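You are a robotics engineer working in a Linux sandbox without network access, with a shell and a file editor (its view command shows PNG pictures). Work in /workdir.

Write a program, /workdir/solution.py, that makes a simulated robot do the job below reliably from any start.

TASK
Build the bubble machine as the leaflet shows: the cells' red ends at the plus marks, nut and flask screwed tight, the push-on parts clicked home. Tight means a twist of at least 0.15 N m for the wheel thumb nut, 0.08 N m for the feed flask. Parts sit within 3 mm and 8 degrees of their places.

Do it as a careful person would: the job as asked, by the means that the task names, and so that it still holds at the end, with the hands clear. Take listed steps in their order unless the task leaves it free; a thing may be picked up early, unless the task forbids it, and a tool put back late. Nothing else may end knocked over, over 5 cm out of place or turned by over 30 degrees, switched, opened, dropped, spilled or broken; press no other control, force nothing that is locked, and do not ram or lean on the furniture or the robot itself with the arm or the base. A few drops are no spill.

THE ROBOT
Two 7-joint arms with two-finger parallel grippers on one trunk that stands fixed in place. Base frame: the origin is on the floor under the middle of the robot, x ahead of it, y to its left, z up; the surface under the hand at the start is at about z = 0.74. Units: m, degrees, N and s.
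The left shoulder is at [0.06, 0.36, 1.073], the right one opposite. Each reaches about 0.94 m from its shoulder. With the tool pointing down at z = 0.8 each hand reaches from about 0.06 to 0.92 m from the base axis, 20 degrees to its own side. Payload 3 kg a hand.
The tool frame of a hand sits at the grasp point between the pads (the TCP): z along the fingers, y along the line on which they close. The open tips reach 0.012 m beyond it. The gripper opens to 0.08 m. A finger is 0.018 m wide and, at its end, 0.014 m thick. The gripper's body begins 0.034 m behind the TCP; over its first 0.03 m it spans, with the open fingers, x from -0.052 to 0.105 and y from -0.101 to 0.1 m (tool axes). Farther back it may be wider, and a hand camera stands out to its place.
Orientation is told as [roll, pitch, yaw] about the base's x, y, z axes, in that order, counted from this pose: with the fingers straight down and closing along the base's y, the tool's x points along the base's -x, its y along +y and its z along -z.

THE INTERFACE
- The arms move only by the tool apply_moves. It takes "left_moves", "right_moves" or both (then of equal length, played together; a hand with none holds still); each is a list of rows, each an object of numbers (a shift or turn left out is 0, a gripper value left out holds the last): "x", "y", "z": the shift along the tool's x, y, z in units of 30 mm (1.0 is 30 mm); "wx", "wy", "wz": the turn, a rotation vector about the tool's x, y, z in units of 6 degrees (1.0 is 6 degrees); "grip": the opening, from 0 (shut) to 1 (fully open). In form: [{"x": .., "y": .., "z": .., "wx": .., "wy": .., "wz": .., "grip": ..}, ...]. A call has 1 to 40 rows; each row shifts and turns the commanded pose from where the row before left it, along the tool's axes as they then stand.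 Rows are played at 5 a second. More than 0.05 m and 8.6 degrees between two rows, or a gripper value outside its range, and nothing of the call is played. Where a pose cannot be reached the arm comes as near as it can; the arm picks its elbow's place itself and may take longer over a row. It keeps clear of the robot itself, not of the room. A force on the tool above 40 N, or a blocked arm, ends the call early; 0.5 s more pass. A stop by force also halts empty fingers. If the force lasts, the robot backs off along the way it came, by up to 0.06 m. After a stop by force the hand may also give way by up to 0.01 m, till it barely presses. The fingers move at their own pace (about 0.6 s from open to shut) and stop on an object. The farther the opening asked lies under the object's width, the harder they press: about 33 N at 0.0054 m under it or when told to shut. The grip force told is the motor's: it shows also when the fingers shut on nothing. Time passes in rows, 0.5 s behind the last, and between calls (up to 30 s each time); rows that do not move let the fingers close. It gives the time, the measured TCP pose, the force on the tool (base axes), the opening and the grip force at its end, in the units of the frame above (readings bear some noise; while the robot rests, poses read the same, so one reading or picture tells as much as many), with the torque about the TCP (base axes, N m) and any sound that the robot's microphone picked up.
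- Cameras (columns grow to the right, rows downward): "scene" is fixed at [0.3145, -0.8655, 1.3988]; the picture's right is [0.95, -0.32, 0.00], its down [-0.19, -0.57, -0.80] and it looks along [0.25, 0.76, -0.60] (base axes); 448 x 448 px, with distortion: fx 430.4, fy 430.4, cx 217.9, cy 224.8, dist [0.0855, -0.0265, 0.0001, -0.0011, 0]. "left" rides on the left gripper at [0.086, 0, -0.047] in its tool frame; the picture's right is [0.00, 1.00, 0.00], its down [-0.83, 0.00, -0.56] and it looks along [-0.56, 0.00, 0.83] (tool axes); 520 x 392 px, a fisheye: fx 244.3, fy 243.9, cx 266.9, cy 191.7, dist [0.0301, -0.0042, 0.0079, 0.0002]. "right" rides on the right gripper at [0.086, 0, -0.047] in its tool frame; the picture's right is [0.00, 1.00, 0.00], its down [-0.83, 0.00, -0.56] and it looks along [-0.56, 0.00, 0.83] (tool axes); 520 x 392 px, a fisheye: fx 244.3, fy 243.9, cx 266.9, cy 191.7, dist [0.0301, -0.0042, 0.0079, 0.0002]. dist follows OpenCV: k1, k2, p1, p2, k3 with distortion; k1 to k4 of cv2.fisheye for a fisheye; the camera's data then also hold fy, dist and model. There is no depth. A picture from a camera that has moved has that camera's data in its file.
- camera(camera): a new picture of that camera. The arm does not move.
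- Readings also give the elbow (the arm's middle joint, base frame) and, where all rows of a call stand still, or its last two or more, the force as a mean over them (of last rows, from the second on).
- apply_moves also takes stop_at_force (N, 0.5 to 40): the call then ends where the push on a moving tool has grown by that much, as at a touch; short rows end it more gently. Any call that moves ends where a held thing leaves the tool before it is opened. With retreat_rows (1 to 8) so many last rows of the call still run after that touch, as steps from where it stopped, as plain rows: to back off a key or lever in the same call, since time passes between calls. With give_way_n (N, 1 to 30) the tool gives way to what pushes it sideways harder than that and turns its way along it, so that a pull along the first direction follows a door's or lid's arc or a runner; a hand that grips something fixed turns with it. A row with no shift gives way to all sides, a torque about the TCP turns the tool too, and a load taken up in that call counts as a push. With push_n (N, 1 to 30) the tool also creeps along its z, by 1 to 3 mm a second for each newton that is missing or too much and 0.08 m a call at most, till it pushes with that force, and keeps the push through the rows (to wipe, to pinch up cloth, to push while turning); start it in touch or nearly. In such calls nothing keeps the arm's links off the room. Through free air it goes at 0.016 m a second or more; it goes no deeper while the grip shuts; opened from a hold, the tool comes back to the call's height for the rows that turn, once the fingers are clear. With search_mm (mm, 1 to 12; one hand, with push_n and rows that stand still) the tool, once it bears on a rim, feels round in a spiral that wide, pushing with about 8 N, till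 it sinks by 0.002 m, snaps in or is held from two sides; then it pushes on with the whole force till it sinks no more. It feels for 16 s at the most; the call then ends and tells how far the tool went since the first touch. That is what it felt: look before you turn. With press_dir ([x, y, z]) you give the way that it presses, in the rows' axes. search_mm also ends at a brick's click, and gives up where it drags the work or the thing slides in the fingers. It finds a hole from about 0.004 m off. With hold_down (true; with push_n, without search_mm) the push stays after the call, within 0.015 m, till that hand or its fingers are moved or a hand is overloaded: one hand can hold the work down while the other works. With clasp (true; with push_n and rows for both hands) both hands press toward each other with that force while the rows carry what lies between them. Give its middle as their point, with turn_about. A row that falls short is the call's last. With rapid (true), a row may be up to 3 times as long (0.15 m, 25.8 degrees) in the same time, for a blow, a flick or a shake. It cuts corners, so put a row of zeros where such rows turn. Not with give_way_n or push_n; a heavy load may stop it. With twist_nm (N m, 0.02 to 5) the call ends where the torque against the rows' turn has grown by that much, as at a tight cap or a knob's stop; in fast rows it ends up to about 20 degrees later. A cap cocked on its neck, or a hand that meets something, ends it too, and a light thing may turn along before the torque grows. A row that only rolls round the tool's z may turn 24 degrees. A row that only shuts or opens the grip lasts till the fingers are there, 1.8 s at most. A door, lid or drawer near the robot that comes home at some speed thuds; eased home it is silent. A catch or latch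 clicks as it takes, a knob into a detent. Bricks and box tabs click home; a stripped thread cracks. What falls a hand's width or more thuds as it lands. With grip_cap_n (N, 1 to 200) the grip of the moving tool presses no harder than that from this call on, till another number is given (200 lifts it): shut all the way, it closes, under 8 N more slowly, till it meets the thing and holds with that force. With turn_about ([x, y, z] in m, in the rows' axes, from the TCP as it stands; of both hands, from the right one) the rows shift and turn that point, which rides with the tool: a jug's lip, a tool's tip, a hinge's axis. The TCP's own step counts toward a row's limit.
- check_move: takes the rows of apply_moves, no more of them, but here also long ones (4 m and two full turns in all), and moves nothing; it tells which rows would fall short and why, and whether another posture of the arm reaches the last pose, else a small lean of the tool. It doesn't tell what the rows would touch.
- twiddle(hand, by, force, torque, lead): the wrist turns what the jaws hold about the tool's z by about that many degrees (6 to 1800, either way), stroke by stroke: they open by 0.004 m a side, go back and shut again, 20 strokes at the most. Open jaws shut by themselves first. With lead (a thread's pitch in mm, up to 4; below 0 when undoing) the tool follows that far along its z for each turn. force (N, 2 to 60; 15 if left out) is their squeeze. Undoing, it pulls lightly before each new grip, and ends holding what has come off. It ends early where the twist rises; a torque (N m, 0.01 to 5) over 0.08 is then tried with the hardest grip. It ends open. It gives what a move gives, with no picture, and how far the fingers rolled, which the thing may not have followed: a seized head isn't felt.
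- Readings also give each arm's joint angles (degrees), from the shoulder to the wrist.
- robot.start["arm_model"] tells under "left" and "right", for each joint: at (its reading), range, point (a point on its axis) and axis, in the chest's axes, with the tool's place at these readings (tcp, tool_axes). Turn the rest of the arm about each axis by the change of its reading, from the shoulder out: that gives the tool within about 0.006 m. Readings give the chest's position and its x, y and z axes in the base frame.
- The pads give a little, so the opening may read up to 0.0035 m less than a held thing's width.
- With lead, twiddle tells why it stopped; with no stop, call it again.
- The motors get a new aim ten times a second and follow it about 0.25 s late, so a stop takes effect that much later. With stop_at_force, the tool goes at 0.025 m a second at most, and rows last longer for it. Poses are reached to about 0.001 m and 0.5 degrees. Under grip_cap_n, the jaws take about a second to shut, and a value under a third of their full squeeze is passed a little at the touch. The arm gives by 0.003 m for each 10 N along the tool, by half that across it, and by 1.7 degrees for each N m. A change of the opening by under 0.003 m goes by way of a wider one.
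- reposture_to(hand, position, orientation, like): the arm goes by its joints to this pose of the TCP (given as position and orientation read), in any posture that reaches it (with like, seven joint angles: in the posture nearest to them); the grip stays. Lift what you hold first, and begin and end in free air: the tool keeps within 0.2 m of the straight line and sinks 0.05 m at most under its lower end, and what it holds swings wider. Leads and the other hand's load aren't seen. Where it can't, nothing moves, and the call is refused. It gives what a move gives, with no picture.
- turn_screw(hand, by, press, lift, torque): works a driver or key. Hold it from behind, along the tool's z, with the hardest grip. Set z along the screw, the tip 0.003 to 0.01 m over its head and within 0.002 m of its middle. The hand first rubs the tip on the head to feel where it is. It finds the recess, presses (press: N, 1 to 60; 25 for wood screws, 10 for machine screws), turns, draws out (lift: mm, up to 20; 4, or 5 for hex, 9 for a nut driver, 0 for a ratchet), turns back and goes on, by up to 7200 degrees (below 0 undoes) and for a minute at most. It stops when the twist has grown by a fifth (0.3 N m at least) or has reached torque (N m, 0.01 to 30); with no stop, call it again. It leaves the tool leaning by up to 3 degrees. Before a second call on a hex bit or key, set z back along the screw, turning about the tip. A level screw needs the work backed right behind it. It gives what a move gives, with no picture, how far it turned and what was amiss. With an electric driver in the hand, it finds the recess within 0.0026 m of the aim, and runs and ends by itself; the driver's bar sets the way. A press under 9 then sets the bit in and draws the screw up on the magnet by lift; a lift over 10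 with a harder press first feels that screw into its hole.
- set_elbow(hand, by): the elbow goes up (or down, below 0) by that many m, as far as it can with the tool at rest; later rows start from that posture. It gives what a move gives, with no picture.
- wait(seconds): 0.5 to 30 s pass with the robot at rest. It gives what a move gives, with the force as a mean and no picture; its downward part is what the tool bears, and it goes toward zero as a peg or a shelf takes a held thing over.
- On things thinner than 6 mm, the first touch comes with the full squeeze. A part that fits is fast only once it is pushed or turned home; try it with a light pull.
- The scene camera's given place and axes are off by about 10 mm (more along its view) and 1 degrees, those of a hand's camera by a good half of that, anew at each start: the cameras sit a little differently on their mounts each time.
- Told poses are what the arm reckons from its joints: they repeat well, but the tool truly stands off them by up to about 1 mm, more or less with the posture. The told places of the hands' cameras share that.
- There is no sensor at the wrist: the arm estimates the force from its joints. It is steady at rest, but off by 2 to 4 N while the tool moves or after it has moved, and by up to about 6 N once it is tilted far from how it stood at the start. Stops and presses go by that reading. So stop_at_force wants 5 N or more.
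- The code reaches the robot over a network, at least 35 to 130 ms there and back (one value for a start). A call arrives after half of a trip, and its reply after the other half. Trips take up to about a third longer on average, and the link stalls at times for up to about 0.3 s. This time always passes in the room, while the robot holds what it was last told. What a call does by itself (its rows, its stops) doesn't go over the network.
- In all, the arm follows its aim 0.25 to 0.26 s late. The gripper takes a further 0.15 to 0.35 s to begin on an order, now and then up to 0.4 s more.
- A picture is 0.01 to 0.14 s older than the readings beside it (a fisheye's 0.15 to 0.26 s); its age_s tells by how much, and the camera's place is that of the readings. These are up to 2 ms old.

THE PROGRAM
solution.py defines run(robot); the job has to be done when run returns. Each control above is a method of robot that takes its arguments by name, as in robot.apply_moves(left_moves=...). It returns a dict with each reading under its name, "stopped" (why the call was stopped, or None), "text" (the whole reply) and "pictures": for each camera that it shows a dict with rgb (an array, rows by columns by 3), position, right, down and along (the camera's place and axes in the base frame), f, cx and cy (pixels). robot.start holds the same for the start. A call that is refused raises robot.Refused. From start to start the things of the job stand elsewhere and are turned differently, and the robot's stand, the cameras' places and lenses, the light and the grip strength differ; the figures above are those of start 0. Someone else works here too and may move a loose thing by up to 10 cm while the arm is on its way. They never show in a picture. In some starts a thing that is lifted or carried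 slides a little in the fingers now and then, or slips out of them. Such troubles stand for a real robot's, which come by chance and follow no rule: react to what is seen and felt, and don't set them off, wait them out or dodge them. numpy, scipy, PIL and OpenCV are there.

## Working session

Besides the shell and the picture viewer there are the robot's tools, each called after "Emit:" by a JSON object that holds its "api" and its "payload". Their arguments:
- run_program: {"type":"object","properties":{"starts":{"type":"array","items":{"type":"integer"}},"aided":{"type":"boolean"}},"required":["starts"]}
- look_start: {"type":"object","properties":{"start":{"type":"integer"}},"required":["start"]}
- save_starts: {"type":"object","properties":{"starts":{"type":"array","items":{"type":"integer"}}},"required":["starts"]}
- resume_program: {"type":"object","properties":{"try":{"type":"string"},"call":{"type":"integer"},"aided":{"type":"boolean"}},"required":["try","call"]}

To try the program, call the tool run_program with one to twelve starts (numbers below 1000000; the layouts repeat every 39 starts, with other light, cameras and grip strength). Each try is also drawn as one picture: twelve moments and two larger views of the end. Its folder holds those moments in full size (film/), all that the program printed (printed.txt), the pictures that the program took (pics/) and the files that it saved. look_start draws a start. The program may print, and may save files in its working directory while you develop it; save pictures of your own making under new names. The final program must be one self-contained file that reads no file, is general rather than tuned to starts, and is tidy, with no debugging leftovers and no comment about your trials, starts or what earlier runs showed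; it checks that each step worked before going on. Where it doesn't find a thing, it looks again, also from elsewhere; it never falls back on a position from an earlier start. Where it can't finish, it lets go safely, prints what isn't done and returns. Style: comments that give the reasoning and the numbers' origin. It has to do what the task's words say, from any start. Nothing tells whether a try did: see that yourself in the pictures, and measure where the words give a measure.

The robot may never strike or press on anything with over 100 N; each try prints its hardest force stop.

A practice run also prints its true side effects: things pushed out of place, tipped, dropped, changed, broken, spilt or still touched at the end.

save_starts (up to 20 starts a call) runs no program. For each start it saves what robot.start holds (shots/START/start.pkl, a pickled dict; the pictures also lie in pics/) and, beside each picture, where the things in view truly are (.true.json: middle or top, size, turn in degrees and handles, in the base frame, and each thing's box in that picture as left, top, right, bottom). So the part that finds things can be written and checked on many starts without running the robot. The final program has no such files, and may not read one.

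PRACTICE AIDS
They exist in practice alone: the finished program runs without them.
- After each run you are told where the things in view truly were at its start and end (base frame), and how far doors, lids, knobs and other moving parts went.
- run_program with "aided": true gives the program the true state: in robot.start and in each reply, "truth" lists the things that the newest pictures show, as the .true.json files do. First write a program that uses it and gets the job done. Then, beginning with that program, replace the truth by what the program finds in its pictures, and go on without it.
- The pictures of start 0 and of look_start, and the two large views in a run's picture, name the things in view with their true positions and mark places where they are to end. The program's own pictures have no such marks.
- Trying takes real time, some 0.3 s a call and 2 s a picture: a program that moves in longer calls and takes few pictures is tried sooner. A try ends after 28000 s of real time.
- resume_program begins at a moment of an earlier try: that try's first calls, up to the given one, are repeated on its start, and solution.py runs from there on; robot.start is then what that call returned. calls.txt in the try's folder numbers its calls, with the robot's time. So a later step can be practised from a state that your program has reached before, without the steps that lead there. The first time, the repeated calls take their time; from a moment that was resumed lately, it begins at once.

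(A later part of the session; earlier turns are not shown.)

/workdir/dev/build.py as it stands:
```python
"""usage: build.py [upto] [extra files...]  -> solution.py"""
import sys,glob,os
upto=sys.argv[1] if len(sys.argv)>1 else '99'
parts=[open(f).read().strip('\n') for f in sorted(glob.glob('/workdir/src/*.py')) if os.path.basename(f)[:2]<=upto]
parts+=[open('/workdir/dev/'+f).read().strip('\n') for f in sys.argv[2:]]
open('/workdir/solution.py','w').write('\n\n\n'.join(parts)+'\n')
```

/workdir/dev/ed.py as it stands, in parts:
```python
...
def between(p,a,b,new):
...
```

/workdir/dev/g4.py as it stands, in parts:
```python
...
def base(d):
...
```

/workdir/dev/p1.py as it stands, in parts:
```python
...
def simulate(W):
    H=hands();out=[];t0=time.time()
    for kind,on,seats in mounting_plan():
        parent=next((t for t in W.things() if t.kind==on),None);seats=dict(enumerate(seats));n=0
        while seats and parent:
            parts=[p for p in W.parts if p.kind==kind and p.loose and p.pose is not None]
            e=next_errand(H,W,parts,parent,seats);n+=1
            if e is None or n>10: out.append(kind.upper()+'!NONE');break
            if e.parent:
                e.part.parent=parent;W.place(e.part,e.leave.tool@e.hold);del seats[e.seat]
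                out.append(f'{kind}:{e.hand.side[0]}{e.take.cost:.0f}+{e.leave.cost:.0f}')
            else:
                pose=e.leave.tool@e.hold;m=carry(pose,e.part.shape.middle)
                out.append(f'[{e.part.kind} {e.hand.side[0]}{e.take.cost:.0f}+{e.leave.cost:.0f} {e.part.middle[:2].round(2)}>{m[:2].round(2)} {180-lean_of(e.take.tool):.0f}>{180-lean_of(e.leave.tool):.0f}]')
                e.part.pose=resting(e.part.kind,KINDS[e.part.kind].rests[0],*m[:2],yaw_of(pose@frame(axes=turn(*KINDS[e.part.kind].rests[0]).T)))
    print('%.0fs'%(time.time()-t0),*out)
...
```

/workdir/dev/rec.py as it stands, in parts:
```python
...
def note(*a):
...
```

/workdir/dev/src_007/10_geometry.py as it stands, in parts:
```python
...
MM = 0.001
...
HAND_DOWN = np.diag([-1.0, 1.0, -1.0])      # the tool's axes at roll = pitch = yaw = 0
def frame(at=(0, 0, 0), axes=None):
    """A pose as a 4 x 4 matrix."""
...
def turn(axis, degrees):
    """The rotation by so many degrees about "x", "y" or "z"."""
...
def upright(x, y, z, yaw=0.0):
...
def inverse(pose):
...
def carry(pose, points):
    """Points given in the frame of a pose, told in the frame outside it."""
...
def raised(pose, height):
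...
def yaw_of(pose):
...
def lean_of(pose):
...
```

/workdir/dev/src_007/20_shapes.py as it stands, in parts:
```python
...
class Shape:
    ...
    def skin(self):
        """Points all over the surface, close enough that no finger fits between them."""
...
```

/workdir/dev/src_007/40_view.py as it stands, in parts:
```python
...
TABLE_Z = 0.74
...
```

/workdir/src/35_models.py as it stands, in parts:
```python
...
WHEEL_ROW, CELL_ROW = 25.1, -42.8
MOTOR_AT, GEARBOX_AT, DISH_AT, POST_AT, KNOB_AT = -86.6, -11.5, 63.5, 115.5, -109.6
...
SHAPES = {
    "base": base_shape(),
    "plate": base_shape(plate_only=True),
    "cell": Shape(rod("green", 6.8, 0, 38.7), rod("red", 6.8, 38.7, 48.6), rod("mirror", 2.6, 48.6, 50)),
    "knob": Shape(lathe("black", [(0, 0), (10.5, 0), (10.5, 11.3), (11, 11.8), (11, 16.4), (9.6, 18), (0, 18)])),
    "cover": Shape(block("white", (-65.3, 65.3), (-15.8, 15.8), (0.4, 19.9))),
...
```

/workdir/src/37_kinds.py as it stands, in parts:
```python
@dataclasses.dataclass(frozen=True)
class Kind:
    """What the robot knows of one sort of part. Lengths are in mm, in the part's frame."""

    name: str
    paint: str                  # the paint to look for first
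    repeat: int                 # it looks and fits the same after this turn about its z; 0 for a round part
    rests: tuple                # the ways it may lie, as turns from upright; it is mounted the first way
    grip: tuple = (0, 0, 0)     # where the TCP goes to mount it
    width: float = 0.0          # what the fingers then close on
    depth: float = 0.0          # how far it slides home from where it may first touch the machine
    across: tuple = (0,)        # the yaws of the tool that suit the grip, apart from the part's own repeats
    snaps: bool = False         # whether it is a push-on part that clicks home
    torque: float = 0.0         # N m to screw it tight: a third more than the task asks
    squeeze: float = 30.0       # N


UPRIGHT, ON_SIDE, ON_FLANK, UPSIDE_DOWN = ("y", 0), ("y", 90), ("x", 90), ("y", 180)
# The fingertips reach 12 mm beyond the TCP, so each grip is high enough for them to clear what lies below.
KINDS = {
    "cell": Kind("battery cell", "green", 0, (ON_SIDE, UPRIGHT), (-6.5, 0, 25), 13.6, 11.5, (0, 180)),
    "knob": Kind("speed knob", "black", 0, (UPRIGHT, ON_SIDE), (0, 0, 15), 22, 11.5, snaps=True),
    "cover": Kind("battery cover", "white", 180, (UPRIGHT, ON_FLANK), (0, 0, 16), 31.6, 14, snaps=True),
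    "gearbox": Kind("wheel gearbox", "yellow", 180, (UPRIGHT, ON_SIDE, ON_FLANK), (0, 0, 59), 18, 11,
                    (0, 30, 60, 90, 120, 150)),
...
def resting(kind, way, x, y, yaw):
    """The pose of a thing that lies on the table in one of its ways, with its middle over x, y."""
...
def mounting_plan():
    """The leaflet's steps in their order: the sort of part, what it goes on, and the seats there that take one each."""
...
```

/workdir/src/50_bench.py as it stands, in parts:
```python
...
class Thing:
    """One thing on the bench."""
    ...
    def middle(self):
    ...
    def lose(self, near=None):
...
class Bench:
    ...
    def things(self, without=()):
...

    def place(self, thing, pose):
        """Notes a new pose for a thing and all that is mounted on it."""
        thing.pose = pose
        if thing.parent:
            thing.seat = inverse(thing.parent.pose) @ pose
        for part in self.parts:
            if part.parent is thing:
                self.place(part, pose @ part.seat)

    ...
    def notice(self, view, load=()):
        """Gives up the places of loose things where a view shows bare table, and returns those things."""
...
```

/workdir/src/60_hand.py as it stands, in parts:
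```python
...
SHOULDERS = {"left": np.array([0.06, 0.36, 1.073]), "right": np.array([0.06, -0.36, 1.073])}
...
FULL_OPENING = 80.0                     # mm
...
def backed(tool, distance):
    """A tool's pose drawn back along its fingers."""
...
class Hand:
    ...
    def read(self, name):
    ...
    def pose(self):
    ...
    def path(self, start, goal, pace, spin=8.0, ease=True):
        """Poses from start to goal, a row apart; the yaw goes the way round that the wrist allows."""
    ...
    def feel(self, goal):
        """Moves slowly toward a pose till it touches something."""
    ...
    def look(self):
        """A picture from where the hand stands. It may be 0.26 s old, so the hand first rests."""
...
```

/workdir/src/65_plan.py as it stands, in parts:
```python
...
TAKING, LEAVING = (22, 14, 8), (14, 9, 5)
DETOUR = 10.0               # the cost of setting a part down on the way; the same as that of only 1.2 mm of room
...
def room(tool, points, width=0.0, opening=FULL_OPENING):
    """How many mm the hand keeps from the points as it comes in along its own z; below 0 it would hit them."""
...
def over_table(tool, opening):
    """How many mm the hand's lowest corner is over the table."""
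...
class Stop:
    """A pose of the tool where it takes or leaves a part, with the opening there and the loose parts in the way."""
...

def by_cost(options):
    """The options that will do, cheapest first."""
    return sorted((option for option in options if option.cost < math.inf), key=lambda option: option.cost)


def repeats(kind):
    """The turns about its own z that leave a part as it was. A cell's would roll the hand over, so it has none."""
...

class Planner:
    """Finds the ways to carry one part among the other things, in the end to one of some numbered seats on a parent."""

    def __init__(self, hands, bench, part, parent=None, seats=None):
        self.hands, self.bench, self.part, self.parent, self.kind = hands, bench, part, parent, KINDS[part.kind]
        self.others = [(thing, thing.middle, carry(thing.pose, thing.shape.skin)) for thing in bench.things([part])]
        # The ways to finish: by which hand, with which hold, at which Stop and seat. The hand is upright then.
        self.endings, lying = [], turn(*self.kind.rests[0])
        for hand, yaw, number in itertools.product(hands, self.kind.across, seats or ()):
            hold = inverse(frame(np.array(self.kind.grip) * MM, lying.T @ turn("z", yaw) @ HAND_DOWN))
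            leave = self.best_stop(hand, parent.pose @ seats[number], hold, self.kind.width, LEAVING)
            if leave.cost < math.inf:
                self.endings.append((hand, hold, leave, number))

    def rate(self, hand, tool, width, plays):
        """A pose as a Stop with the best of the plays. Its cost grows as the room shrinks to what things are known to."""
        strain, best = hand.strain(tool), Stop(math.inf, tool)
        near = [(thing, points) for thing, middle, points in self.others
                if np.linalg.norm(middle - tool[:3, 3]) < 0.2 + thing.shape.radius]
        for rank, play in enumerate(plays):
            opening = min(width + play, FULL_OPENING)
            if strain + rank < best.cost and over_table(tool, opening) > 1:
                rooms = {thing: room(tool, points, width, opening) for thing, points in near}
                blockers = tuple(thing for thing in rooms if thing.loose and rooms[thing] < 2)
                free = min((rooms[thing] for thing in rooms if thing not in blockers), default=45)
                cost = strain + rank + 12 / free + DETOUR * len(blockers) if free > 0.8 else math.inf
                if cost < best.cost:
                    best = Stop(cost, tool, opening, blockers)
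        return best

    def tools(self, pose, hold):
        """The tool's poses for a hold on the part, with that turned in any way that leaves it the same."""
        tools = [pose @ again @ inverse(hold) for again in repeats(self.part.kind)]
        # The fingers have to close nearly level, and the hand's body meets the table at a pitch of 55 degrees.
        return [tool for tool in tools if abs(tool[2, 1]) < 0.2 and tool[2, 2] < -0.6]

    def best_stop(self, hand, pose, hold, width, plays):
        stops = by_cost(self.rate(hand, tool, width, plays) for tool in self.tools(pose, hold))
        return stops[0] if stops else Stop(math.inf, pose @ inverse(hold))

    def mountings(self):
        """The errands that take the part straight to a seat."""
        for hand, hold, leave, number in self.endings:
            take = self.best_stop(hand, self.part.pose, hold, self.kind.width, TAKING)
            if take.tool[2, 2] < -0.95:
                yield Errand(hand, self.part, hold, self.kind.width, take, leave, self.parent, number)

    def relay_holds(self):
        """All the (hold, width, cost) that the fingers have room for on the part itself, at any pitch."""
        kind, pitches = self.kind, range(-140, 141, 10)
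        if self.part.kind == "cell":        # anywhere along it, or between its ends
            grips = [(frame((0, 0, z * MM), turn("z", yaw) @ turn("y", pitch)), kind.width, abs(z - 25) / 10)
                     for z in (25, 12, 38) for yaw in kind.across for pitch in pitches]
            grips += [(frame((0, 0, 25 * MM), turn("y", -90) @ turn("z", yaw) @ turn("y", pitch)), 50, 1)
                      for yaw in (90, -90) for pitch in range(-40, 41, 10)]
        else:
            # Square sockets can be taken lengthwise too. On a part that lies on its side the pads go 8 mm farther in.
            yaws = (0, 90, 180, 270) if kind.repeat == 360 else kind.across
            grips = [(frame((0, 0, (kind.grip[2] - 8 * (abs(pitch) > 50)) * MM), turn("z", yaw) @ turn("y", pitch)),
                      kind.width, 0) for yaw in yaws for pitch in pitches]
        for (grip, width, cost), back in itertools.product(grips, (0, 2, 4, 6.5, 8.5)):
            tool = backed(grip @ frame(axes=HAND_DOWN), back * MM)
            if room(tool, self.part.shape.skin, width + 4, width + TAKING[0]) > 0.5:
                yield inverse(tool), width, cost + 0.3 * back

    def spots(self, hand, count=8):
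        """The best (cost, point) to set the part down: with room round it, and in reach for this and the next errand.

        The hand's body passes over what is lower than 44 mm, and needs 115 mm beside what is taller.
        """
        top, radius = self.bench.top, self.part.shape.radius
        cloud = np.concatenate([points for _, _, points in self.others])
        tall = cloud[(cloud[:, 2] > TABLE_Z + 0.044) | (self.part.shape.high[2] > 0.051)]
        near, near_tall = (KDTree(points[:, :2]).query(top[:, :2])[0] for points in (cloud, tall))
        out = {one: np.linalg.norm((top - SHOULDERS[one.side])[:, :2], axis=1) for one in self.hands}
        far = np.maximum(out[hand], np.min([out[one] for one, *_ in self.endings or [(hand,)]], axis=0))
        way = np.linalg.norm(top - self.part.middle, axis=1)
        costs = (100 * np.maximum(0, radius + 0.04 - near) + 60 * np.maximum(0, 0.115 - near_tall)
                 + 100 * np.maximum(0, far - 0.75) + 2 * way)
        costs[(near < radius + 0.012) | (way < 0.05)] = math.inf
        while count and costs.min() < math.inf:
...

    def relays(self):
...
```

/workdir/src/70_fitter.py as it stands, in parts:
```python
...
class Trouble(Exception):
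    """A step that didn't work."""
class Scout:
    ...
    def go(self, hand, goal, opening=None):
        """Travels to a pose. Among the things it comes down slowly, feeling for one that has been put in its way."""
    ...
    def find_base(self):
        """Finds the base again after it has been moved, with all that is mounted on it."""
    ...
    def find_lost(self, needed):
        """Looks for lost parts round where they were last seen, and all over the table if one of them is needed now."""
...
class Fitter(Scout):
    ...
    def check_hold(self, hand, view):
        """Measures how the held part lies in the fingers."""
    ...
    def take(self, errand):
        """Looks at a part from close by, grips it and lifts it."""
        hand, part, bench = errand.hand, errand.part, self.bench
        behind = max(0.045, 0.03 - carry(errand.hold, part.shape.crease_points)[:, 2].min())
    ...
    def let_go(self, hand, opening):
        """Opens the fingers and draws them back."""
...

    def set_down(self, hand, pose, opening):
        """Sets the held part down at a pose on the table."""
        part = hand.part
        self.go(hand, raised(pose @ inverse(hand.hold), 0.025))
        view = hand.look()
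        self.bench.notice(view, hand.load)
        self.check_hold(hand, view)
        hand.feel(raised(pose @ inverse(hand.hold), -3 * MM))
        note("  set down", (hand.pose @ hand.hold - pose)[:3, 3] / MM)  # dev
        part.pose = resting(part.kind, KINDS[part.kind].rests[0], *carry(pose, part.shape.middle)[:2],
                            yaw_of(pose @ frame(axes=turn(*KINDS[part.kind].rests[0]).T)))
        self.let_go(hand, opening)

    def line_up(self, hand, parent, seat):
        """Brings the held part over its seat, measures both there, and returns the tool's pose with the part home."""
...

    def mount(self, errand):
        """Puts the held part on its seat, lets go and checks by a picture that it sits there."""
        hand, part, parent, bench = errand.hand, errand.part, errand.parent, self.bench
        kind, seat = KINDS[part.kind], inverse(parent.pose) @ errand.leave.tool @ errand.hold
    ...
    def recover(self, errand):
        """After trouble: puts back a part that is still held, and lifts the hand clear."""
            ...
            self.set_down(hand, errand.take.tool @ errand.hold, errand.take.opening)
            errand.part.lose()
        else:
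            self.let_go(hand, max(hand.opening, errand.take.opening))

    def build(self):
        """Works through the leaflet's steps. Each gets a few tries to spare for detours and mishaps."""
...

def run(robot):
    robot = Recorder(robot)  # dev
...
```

```bash
cd /workdir && python - <<'E'
import sys;sys.path.insert(0,'dev');from ed import *
sub('50_bench','''    def place(self''','''    def machine(self, upto):
        """Stand-ins for the parts of all steps up to that of one kind, as they are to sit on the base."""
        ghosts, poses = [], {"base": self.base.pose}
        for kind, on, seats in mounting_plan():
            for seat in seats:
                ghost = Thing(kind)
                ghost.parent, ghost.pose = self.base, poses[on] @ seat
                poses[kind] = ghost.pose
                ghosts.append(ghost)
            if kind == upto:
                return ghosts

    def place(self''')
between('65_plan','@dataclasses.dataclass\nclass Errand','def by_cost','''@dataclasses.dataclass
class Errand:
    """A way to carry a part: by which hand, how it is held, from where, and to which seat or place on the table."""

    hand: Hand
    part: Thing
    hold: np.ndarray            # the part's pose in the tool's frame
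    width: float
    take: Stop
    leave: Stop
    seat: int = None            # the seat's number in its step,
    rest: np.ndarray = None     # or else the pose in which the part comes to rest on the table

    @property
    def cost(self):
        return self.take.cost + self.leave.cost + DETOUR * (self.seat is None)

    @property
    def blockers(self):
        return self.take.blockers + self.leave.blockers


''')
between('65_plan','class Planner:',None,'''class Planner:
    """Finds the ways to carry one part among the other things, in the end to one of its numbered seats."""

    def __init__(self, hands, bench, part, seats=None, foresee=False):
        """With foresee, the machine is taken to be built as far as it will be at the part's turn."""
        self.hands, self.bench, self.part, self.kind = hands, bench, part, KINDS[part.kind]
        self.machine = bench.machine(part.kind)
        self.others = self.survey(bench.things([part]))
        seats = seats or dict(enumerate(ghost.pose for ghost in self.machine if ghost.kind == part.kind))
        # The ways to finish: by which hand, with which hold, at which Stop and seat. The hand is upright then.
        self.endings, lying = [], turn(*self.kind.rests[0])
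        for hand, yaw, number in itertools.product(hands, self.kind.across, seats):
            hold = inverse(frame(np.array(self.kind.grip) * MM, lying.T @ turn("z", yaw) @ HAND_DOWN))
            leave = self.best_stop(hand, seats[number], hold, self.kind.width, LEAVING)
            if leave.cost < math.inf:
                self.endings.append((hand, hold, leave, number))
        if foresee:
            self.others += self.survey(self.machine)

    @staticmethod
    def survey(things):
        return [(thing, thing.middle, carry(thing.pose, thing.shape.skin)) for thing in things]

    def rate(self, hand, tool, width, plays):
        """A pose as a Stop with the best of the plays. Its cost grows as the room shrinks to what things are known to."""
        strain, best = hand.strain(tool), Stop(math.inf, tool)
        near = [(thing, points) for thing, middle, points in self.others
                if np.linalg.norm(middle - tool[:3, 3]) < 0.2 + thing.shape.radius]
        for rank, play in enumerate(plays):
            opening = min(width + play, FULL_OPENING)
            if strain + rank < best.cost and over_table(tool, opening) > 1:
                rooms = {thing: room(tool, points, width, opening) for thing, points in near}
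                blockers = tuple(thing for thing in rooms if thing.loose and rooms[thing] < 2)
                free = min((rooms[thing] for thing in rooms if thing not in blockers), default=45)
                cost = strain + rank + 12 / free + DETOUR * len(blockers) if free > 0.8 else math.inf
                if cost < best.cost:
                    best = Stop(cost, tool, opening, blockers)
        return best

    def tools(self, pose, hold):
        """The tool's poses for a hold on the part, with that turned in any way that leaves it the same."""
        return [tool for tool in (pose @ again @ inverse(hold) for again in repeats(self.part.kind)) if usable(tool)]

    def best_stop(self, hand, pose, hold, width, plays):
        stops = by_cost(self.rate(hand, tool, width, plays) for tool in self.tools(pose, hold))
        return stops[0] if stops else Stop(math.inf, pose @ inverse(hold))

    def mountings(self):
        """The errands that take the part straight to a seat."""
        for hand, hold, leave, number in self.endings:
            take = self.best_stop(hand, self.part.pose, hold, self.kind.width, TAKING)
            if take.tool[2, 2] < -0.95:
                yield Errand(hand, self.part, hold, self.kind.width, take, leave, number)

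    def spots(self, hand, count=8):
        """The best (cost, point) to set the part down: with room round it, and in reach for this and the next errand.

        The hand's body passes over what is lower than 44 mm, and needs 115 mm beside what is taller.
        """
        top, radius = self.bench.top, self.part.shape.radius
        cloud = np.concatenate([points for _, _, points in self.others + self.survey(self.machine)])
        tall = cloud[(cloud[:, 2] > TABLE_Z + 0.044) | (self.part.shape.high[2] > 0.051)]
        near, near_tall = (KDTree(points[:, :2]).query(top[:, :2])[0] for points in (cloud, tall))
        out = {one: np.linalg.norm((top - SHOULDERS[one.side])[:, :2], axis=1) for one in self.hands}
        far = np.maximum(out[hand], np.min([out[one] for one, *_ in self.endings or [(hand,)]], axis=0))
        way = np.linalg.norm(top - self.part.middle, axis=1)
        costs = (100 * np.maximum(0, radius + 0.04 - near) + 60 * np.maximum(0, 0.115 - near_tall)
                 + 100 * np.maximum(0, far - 0.75) + 2 * way)
        costs[(near < radius + 0.012) | (way < 0.05)] = math.inf
        while count and costs.min() < math.inf:
            point, count = top[costs.argmin()], count - 1
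            yield costs.min(), point
            costs[np.linalg.norm(top - point, axis=1) < 0.05] = math.inf

    def relays(self):
        """The errands that set the part down at a free spot: the way up that it is mounted, if they can."""
        name, rests = self.part.kind, self.kind.rests

        @functools.cache
        def onward(x, y, yaw, way):
            """The cost of what would be left to do with the part set down so."""
            return min((hand.strain(tool) + leave.cost for hand, hold, leave, _ in self.endings
                        for tool in self.tools(resting(name, way, x, y, yaw), hold)), default=2 * DETOUR)

        for hand in self.hands:
            takes = []
            for hold, width, cost, way, released in relay_holds(name):
                take = self.best_stop(hand, self.part.pose, hold, width, TAKING)
                take.cost += cost + (180 - lean_of(take.tool)) / 25
                if take.cost < math.inf:
                    takes.append((take.cost + 2 * DETOUR * (way != rests[0]), take, hold, width, way, released))
            takes.sort(key=lambda entry: entry[0])
            for (cost, (x, y, _)), (_, take, hold, width, way, released) in itertools.product(self.spots(hand), takes[:4]):
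                for yaw in range(0, 360, 30):
                    leave = self.rate(hand, upright(x, y, 0, yaw) @ released @ inverse(hold), width, LEAVING)
                    leave.cost += cost + onward(x, y, yaw % (360 if name == "cell" else self.kind.repeat or 30), way)
                    yield Errand(hand, self.part, hold, width, take, leave, rest=resting(name, way, x, y, yaw))


def first_free(errands, hands, bench):
    """The cheapest errand with nothing in its way, or one that clears the way for it; None if there is neither."""
    clearings = {}
    for errand in by_cost(errands):
        if not errand.blockers:
            return errand
        for blocker in errand.blockers:
            if blocker not in clearings:
                clearings[blocker] = by_cost(e for e in Planner(hands, bench, blocker).relays() if not e.blockers)
            if clearings[blocker]:
                return clearings[blocker][0]
    return None


def next_errand(hands, bench, parts, seats):
    """What to do next to get one of some like parts onto one of some seats, or None.

    A part that lies too far out or on its side is first set down elsewhere, and so is one that stands in the way.
    """
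    planners = [Planner(hands, bench, part, seats) for part in parts]
    errands = by_cost(errand for planner in planners for errand in planner.mountings())
    if not errands or errands[0].blockers:
        errands += [errand for planner in planners for errand in planner.relays()]
    return first_free(errands, hands, bench)


def early_errand(hands, bench):
    """An errand that fetches a part out from beside the machine before that grows over it, or None."""
    wheel_row = carry(bench.base.pose, np.array([(x, WHEEL_ROW, 0) for x in (MOTOR_AT, 0, POST_AT)]) * MM)
    for part in bench.things():
        if part.loose and np.linalg.norm(wheel_row - part.middle, axis=1).min() < 0.22:
            if not by_cost(Planner(hands, bench, part, foresee=True).mountings()):
                errand = first_free(Planner(hands, bench, part).relays(), hands, bench)
                if errand:
                    return errand
    return None
''')
sub('65_plan','class Planner:','''def usable(tool):
    """Whether the fingers close nearly level, and the pitch is under the 55 degrees where the hand meets the table."""
    return abs(tool[2, 1]) < 0.2 and tool[2, 2] < -0.6


def grips_on(name):
    """The ways to take hold of a part from any side: (frame whose z points back along the hand, width, cost)."""
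    kind, pitches = KINDS[name], range(-135, 136, 15)
    if name == "cell":          # anywhere along it, or between its ends
        return ([(frame((0, 0, z * MM), turn("z", yaw) @ turn("y", pitch)), kind.width, abs(z - 25) / 10)
                 for z in (25, 12, 38) for yaw in kind.across for pitch in pitches]
                + [(frame((0, 0, 25 * MM), turn("y", -90) @ turn("z", yaw) @ turn("y", pitch)), 50, 1)
                   for yaw in (90, -90) for pitch in range(-30, 31, 15)])
    # Square sockets can be taken lengthwise too. On a part that lies on its side the pads go 8 mm farther in.
    return [(frame((0, 0, (kind.grip[2] - 8 * (abs(pitch) > 50)) * MM), turn("z", yaw) @ turn("y", pitch)), kind.width, 0)
            for yaw in ((0, 90, 180, 270) if kind.repeat == 360 else kind.across) for pitch in pitches]


@functools.cache
def relay_holds(name):
    """The holds with which a part can be set on the table: (hold, width, cost, way it then rests, pose as let go)."""
    kind, shape, holds = KINDS[name], SHAPES[name], []
    foot = np.linalg.norm(shape.skin[shape.skin[:, 2] < 2 * MM, :2], axis=1).max()
    # A squat round part rights itself from 15 degrees, half the lean at which it would topple.
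    leans = (-15, 15) if not kind.repeat and foot > 0.6 * shape.middle[2] else ()
    endings = [(kind.rests[0], kind.rests[0]), *((UPRIGHT, ("y", lean)) for lean in leans),
               *((way, way) for way in kind.rests[1:])]
    for (grip, width, cost), back in itertools.product(grips_on(name), (0, 2, 4, 6.5, 8.5)):
        tool = backed(grip @ frame(axes=HAND_DOWN), back * MM)
        if room(tool, shape.skin, width + 4, width + TAKING[0]) > 0.5:
            for way, as_let_go in endings:
                released = resting(name, as_let_go, 0, 0, 0)
                if usable(released @ tool) and over_table(released @ tool, width) > 1:
                    holds.append((inverse(tool), width, cost + 0.3 * back + (way != as_let_go), way, released))
                    break
    return holds


class Planner:''')
between('70_fitter','    def set_down(','    def line_up','''    def set_down(self, hand, pose, opening):
        """Sets the held part down at a pose on the table."""
        self.go(hand, raised(pose @ inverse(hand.hold), 0.025))
        view = hand.look()
        self.bench.notice(view, hand.load)
        self.check_hold(hand, view)
        hand.feel(raised(pose @ inverse(hand.hold), -3 * MM))
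        note("  set down", (hand.pose @ hand.hold - pose)[:3, 3] / MM)  # dev
        self.let_go(hand, opening)

''')
sub('70_fitter','''    def mount(self, errand):''','''    def mount(self, errand, parent):''')
sub('70_fitter','''hand, part, parent, bench = errand.hand, errand.part, errand.parent, self.bench''','''hand, part, bench = errand.hand, errand.part, self.bench''')
sub('70_fitter','''            errand.part.lose()
''','''            errand.part.pose = errand.take.tool @ errand.hold
''')
between('70_fitter','    def build(self)','def run(robot)','''    def carry_out(self, errand, parent=None):
        """Runs an errand and returns whether it worked."""
        note(errand.part.kind, "RELAY" if errand.seat is None else "mount", errand.hand.side, errand.take.cost, errand.leave.cost, errand.take.opening, errand.leave.opening, errand.take.tool[:3, 3] / MM, errand.leave.tool[:3, 3] / MM, 180 - lean_of(errand.take.tool), 180 - lean_of(errand.leave.tool))  # dev
        try:
            self.take(errand)
            if errand.seat is None:
                self.set_down(errand.hand, errand.leave.tool @ errand.hold, errand.leave.opening)
                errand.part.pose = errand.rest
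            else:
                self.mount(errand, parent)
        except Trouble as trouble:
            print(f"{trouble}; trying again")
            note("TROUBLE", trouble)  # dev
            self.recover(errand)
            return False
        return True

    def build(self):
        """Works through the leaflet's steps. Each gets a few tries to spare for detours and mishaps."""
        bench = self.bench
        while self.steps_left:
            kind, on, seats = self.steps_left[0]
            parent = next((thing for thing in bench.things() if thing.kind == on), None)
            seats, spare = dict(enumerate(seats)), 8 + len(seats)
            while seats:
                if bench.base.last_seen is not None:
                    self.find_base()
                    bench.base.last_seen = None
                parts = [part for part in bench.parts if part.kind == kind and part.loose]
                self.find_lost(parts if all(part.pose is None for part in parts) else [])
                # The gearbox is the first part that stands higher than the hand's body passes.
                errand = early_errand(self.hands, bench) if kind in ("gearbox", "hub") and spare > 4 else None
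                errand = errand or next_errand(self.hands, bench, [part for part in parts if part.pose is not None],
                                               {number: parent.pose @ seat for number, seat in seats.items()})
                if errand is None or not spare:
                    note(kind, "NO ERRAND", spare)  # dev
                    break  # dev
                    raise Trouble(f"no way was found to mount {parts[0]}")
                if self.carry_out(errand, parent) and errand.seat is not None:
                    del seats[errand.seat]
                else:
                    spare -= 1
            self.steps_left.pop(0)


''')
s=open('dev/p1.py').read()
s=s.replace("e=next_errand(H,W,parts,parent,seats)","e=(kind in('gearbox','hub') and n<5 and early_errand(H,W)) or next_errand(H,W,parts,{k:parent.pose@v for k,v in seats.items()})").replace("if e.parent:","if e.seat is not None:")
s=s.replace("e.part.pose=resting(e.part.kind,KINDS[e.part.kind].rests[0],*m[:2],yaw_of(pose@frame(axes=turn(*KINDS[e.part.kind].rests[0]).T)))","e.part.pose=e.rest")
open('dev/p1.py','w').write(s)
E
cd dev; time python p1.py
```

```text
005_start3 2491 [ 0.38 -0.75] [0.99 0.5 ] []
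9s cell:r2+2 cell:r6+2 knob:r0+1 cover:r1+4 [wand r1+1 [ 0.66 -0.19]>[ 0.38 -0.08] 0>0] gearbox:l0+0 motor:r0+1 fan:r0+0 dish:r0+1 duct:l0+1 wick:r1+1 hub:r0+2 wand:r0+3 wand:r1+3 wand:r0+6 wand:l0+6 wand:r1+6 wand:r0+7 nut:r0+1 arm:r1+5 flask:r1+0
005_start8 2732 [ 0.38 -0.6 ] [0.99 0.75] []
11s [cell l5+2 [0.5  0.39]>[0.55 0.48] 15>15] cell:l0+2 cell:l3+2 knob:r0+2 cover:l5+4 [arm l1+5 [0.64 0.05]>[0.74 0.46] 0>0] gearbox:l0+0 motor:l1+1 fan:l1+0 dish:l0+5 duct:l0+1 wick:r0+1 hub:r1+2 wand:r0+3 wand:r0+3 wand:r0+6 wand:r0+6 wand:r1+6 wand:r1+6 nut:r0+1 arm:l1+2 flask:l0+0
005_start9 2638 [ 0.38 -0.75] [0.99 0.56] ['motor']
13s cell:r13+2 [wick l0+2 [0.58 0.1 ]>[0.68 0.33] 0>0] cell:l4+2 knob:r1+1 cover:r2+4 gearbox:l0+0 MOTOR!NONE fan:l0+0 dish:r1+1 duct:l0+1 wick:l0+1 hub:r1+2 wand:r0+3 wand:r0+3 wand:r0+6 wand:r1+6 wand:r1+6 wand:r0+7 nut:r0+1 arm:r1+2 flask:l0+0
005_start16 2682 [ 0.48 -0.6 ] [1.1  0.75] []
9s cell:l2+2 cell:l2+2 knob:l0+2 cover:l1+4 [flask l1+2 [0.81 0.06]>[0.76 0.5 ] 15>15] gearbox:l0+0 motor:l0+1 fan:l1+0 dish:l0+4 [duct l1+1 [0.86 0.39]>[0.75 0.36] 15>15] duct:l0+1 wick:l0+1 hub:r1+2 wand:r0+3 wand:r0+3 wand:l0+6 wand:r0+6 wand:r1+6 wand:l1+6 nut:r0+1 arm:r1+2 flask:l0+0
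005_start23 2760 [ 0.38 -0.75] [0.99 0.6 ] []
25s cell:l1+2 [cell l5+2 [0.53 0.17]>[0.52 0.38] 0>0] cell:l0+2 knob:l1+1 cover:r1+4 [wick l0+2 [0.61 0.14]>[0.52 0.44] 0>0] [flask r11+2 [0.63 0.08]>[ 0.43 -0.44] 44>45] [wand r4+1 [ 0.55 -0.24]>[ 0.7  -0.48] 15>15] [wand r1+1 [ 0.39 -0.17]>[ 0.38 -0.56] 0>0] [arm r3+5 [ 0.7  -0.12]>[ 0.66 -0.58] 0>0] gearbox:l0+0 motor:l0+1 fan:l0+0 dish:r1+1 duct:l0+1 wick:l0+1 hub:r0+2 wand:r0+3 wand:r1+3 wand:r0+6 wand:r1+6 wand:r1+6 wand:r1+6 nut:r0+1 arm:r1+2 flask:r0+0
005_start33 2649 [ 0.38 -0.75] [0.99 0.56] []
11s cell:l1+2 [cell l2+3 [0.51 0.16]>[0.55 0.2 ] 0>0] cell:r1+2 knob:r0+1 cover:r1+4 [wand r2+1 [ 0.52 -0.28]>[ 0.54 -0.33] 15>15] [arm r2+4 [ 0.7  -0.11]>[0.55 0.15] 15>15] gearbox:r0+0 motor:l0+1 fan:l0+0 dish:r1+1 duct:l0+1 wick:r0+1 hub:r0+2 wand:r0+3 wand:r0+3 wand:r0+6 wand:r0+6 wand:l1+6 wand:r1+6 nut:r0+1 arm:l1+3 flask:l0+0
real	1m18.031s
user	1m14.414s
sys	0m0.155s
```

```bash
cd /workdir && python - <<'E'
import sys;sys.path.insert(0,'dev');from ed import *
sub('65_plan','''    if not errands or errands[0].blockers:''','''    if not errands or errands[0].cost > DETOUR:''')
E
python dev/build.py 99 rec.py && python -c "import solution"
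```

```text
(no output)
```

Emit:
{"api": "run_program", "payload": {"starts": [0,8,23,6], "aided": true}}

```text
start 0: the program ran to its end; ended at 1173 s after 509 calls; force stops 0; side effects: none; picture: runs/009_start0/film.png
truly, at the start (base frame, m): machine base middle [0.575, -0.117, 0.792], turned -85.0 degrees; battery cell middle [0.436, 0.187, 0.747], turned 26.0 degrees; battery cell middle [0.553, 0.108, 0.747], turned -161.0 degrees; wheel gearbox middle [0.537, 0.185, 0.785], turned -177.0 degrees; drip dish middle [0.642, 0.246, 0.753], turned -91.0 degrees; foam wick middle [0.821, 0.065, 0.766], turned -65.0 degrees; bubble wand middle [0.422, -0.35, 0.747], turned -68.0 degrees; bubble wand middle [0.475, -0.473, 0.747], turned -172.0 degrees; bubble wand middle [0.749, -0.34, 0.747], turned 137.0 degrees; bubble wand middle [0.443, -0.246, 0.747], turned -57.0 degrees; bubble wand middle [0.587, -0.423, 0.747], turned -108.0 degrees; bubble wand middle [0.51, -0.389, 0.747], turned 126.0 degrees; wheel hub middle [0.652, -0.313, 0.749], turned -92.0 degrees; battery cover middle [0.43, -0.089, 0.75], turned 109.0 degrees; speed knob middle [0.566, -0.311, 0.749], turned -50.0 degrees; fan motor middle [0.788, 0.166, 0.759], turned -120.0 degrees
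truly, at the end (base frame, m): machine base middle [0.582, -0.119, 0.792], turned -82.0 degrees; wheel gearbox middle [0.605, -0.105, 0.805], turned 99.0 degrees; drip dish middle [0.615, -0.178, 0.773], turned 93.0 degrees; foam wick middle [0.614, -0.178, 0.79], turned -137.0 degrees; bubble wand middle [0.561, -0.143, 0.829], turned -138.0 degrees; bubble wand middle [0.66, -0.123, 0.829], turned -18.0 degrees; bubble wand middle [0.593, -0.047, 0.829], turned 102.0 degrees; bubble wand middle [0.55, -0.086, 0.829], turned 162.0 degrees; bubble wand middle [0.617, -0.161, 0.829], turned -78.0 degrees; bubble wand middle [0.649, -0.066, 0.829], turned 42.0 degrees; wheel hub middle [0.605, -0.104, 0.827], turned -78.0 degrees; battery cover middle [0.537, -0.114, 0.77], turned 98.0 degrees; speed knob middle [0.524, -0.017, 0.769], turned -3.0 degrees; fan motor middle [0.595, -0.03, 0.779], turned 157.0 degrees; fan middle [0.595, -0.03, 0.798], turned 60.0 degrees; air duct middle [0.595, -0.03, 0.788], turned -93.0 degrees

start 8: the program ran to its end; ended at 1220 s after 506 calls; force stops 0; side effects: none; picture: runs/009_start8/film.png
truly, at the start (base frame, m): machine base middle [0.503, 0.029, 0.792], turned -85.0 degrees; battery cell middle [0.477, 0.36, 0.747], turned 2.0 degrees; battery cell middle [0.5, 0.388, 0.747], turned 171.0 degrees; wheel gearbox middle [0.593, 0.313, 0.785], turned -80.0 degrees; drip dish middle [0.634, 0.408, 0.753], turned -135.0 degrees; foam wick middle [0.326, 0.042, 0.766], turned -55.0 degrees; bubble wand middle [0.523, -0.187, 0.747], turned 98.0 degrees; bubble wand middle [0.388, -0.27, 0.747], turned -156.0 degrees; bubble wand middle [0.389, -0.363, 0.747], turned -102.0 degrees;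 bubble wand middle [0.373, -0.091, 0.747], turned 106.0 degrees; bubble wand middle [0.506, -0.286, 0.747], turned 177.0 degrees; bubble wand middle [0.703, -0.276, 0.747], turned 153.0 degrees; wheel hub middle [0.698, -0.127, 0.749], turned 101.0 degrees; battery cover middle [0.386, 0.13, 0.75], turned -88.0 degrees; speed knob middle [0.365, -0.19, 0.749], turned 45.0 degrees; fan motor middle [0.71, 0.073, 0.759], turned -118.0 degrees
truly, at the end (base frame, m): machine base middle [0.503, 0.029, 0.792], turned -85.0 degrees; wheel gearbox middle [0.526, 0.042, 0.805], turned -85.0 degrees; drip dish middle [0.533, -0.032, 0.773], turned -132.0 degrees; foam wick middle [0.533, -0.032, 0.79], turned -96.0 degrees; bubble wand middle [0.521, 0.1, 0.829], turned 95.0 degrees; bubble wand middle [0.532, -0.016, 0.829], turned -85.0 degrees; bubble wand middle [0.479, 0.008, 0.829], turned -144.0 degrees; bubble wand middle [0.573, 0.076, 0.829], turned 36.0 degrees; bubble wand middle [0.579, 0.017, 0.829], turned -24.0 degrees; bubble wand middle [0.473, 0.067, 0.829], turned 155.0 degrees; wheel hub middle [0.526, 0.042, 0.827], turned -145.0 degrees; battery cover middle [0.459, 0.036, 0.77], turned -85.0 degrees; speed knob middle [0.45, 0.134, 0.769], turned 49.0 degrees; fan middle [0.52, 0.117, 0.798], turned -158.0 degrees; air duct middle [0.52, 0.117, 0.788], turned 82.0 degrees; wheel thumb nut middle [0.526, 0.042, 0.844], turned -110.0 degrees
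the battery cell isn't where it was; trying again
the right hand was stopped in row 12 (right hand): the held thing left the tool; the commanded pose is now the measured one; trying again

start 23: the program ran to its end; ended at 1460 s after 632 calls; force stops 0; side effects: none; picture: runs/009_start23/film.png
truly, at the start (base frame, m): machine base middle [0.514, -0.044, 0.792], turned -88.0 degrees; battery cell middle [0.374, 0.166, 0.747], turned -167.0 degrees; battery cell middle [0.527, 0.17, 0.747], turned 113.0 degrees; wheel gearbox middle [0.655, 0.213, 0.785], turned 16.0 degrees; drip dish middle [0.427, 0.297, 0.753], turned 23.0 degrees; foam wick middle [0.611, 0.136, 0.766], turned 91.0 degrees; bubble wand middle [0.363, -0.31, 0.747], turned 63.0 degrees; bubble wand middle [0.577, -0.491, 0.747], turned 136.0 degrees; bubble wand middle [0.429, -0.261, 0.747], turned -93.0 degrees; bubble wand middle [0.53, -0.33, 0.747], turned 150.0 degrees; bubble wand middle [0.554, -0.237, 0.747], turned -80.0 degrees; bubble wand middle [0.394, -0.168, 0.747], turned -72.0 degrees; wheel hub middle [0.671, -0.228, 0.749], turned -15.0 degrees; battery cover middle [0.382, 0.036, 0.75], turned -82.0 degrees; speed knob middle [0.367, -0.071, 0.749], turned -7.0 degrees; fan motor middle [0.69, 0.343, 0.759], turned 118.0 degrees
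truly, at the end (base frame, m): machine base middle [0.514, -0.043, 0.792], turned -88.0 degrees; wheel gearbox middle [0.538, -0.031, 0.805], turned -87.0 degrees; drip dish middle [0.541, -0.106, 0.773], turned 44.0 degrees; foam wick middle [0.541, -0.106, 0.79], turned 85.0 degrees; bubble wand middle [0.524, 0.026, 0.829], turned 104.0 degrees; bubble wand middle [0.497, -0.071, 0.829], turned -136.0 degrees; bubble wand middle [0.595, -0.047, 0.829], turned -16.0 degrees; bubble wand middle [0.483, -0.015, 0.829], turned 164.0 degrees; bubble wand middle [0.553, -0.087, 0.829], turned -76.0 degrees; bubble wand middle [0.581, 0.01, 0.829], turned 44.0 degrees; wheel hub middle [0.539, -0.031, 0.827], turned 44.0 degrees; battery cover middle [0.47, -0.033, 0.77], turned -89.0 degrees; speed knob middle [0.468, 0.065, 0.769], turned 40.0 degrees; fan middle [0.536, 0.044, 0.798], turned 56.0 degrees; air duct middle [0.536, 0.044, 0.788], turned 170.0 degrees; wheel thumb nut middle [0.538, -0.031, 0.844], turned -20.0 degrees
the drip dish isn't where it was; trying again
the right hand couldn't reach its goal; trying again
the right hand couldn't reach its goal; trying again
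the right hand couldn't reach its goal; trying again
the right hand couldn't reach its goal; trying again
the right hand couldn't reach its goal; trying again
the right hand couldn't reach its goal; trying again
the right hand couldn't reach its goal; trying again
the right hand couldn't reach its goal; trying again
the right hand couldn't reach its goal; trying again

start 6: the program ran to its end; ended at 1564 s after 651 calls; force stops 0; side effects: none; picture: runs/009_start6/film.png
truly, at the start (base frame, m): machine base middle [0.643, -0.052, 0.792], turned -89.0 degrees; battery cell middle [0.458, 0.325, 0.747], turned 89.0 degrees; battery cell middle [0.538, 0.164, 0.753], turned -102.0 degrees; wheel gearbox middle [0.66, 0.153, 0.785], turned 119.0 degrees; drip dish middle [0.555, 0.377, 0.753], turned -25.0 degrees; foam wick middle [0.724, 0.247, 0.766], turned -29.0 degrees; bubble wand middle [0.8, -0.29, 0.747], turned -69.0 degrees; bubble wand middle [0.496, -0.508, 0.747], turned 174.0 degrees; bubble wand middle [0.822, -0.089, 0.747], turned 14.0 degrees; bubble wand middle [0.491, -0.294, 0.747], turned 27.0 degrees; bubble wand middle [0.497, -0.149, 0.747], turned 29.0 degrees; bubble wand middle [0.709, -0.457, 0.747], turned -57.0 degrees; wheel hub middle [0.698, -0.298, 0.749], turned -93.0 degrees; battery cover middle [0.504, -0.002, 0.75], turned -117.0 degrees; speed knob middle [0.577, -0.236, 0.749], turned -15.0 degrees; fan motor middle [0.631, 0.273, 0.759], turned 94.0 degrees
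truly, at the end (base frame, m): machine base middle [0.637, -0.056, 0.792], turned -90.0 degrees; battery cell middle [0.43, -0.035, 0.747], turned -114.0 degrees; wheel gearbox middle [0.662, -0.045, 0.805], turned 91.0 degrees; drip dish middle [0.663, -0.12, 0.773], turned -2.0 degrees; foam wick middle [0.663, -0.12, 0.79], turned -87.0 degrees; bubble wand middle [0.615, -0.078, 0.829], turned -145.0 degrees; bubble wand middle [0.668, -0.102, 0.829], turned -85.0 degrees; bubble wand middle [0.657, 0.013, 0.829], turned 96.0 degrees; bubble wand middle [0.71, -0.011, 0.829], turned 36.0 degrees; bubble wand middle [0.61, -0.02, 0.829], turned 155.0 degrees; bubble wand middle [0.715, -0.069, 0.829], turned -25.0 degrees; wheel hub middle [0.662, -0.044, 0.827], turned -85.0 degrees; battery cover middle [0.594, -0.045, 0.77], turned -90.0 degrees; speed knob middle [0.594, 0.053, 0.769], turned 11.0 degrees; fan motor middle [0.662, 0.03, 0.779], turned 4.0 degrees; fan middle [0.662, 0.03, 0.798], turned -162.0 degrees
the left hand was stopped in row 7 (left hand): the held thing left the tool; the commanded pose is now the measured one; trying again
the left hand was stopped in row 5 (left hand): the held thing left the tool; the commanded pose is now the measured one; trying again
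the battery cover wouldn't go home; trying again
the foam wick wouldn't go home; trying again
```

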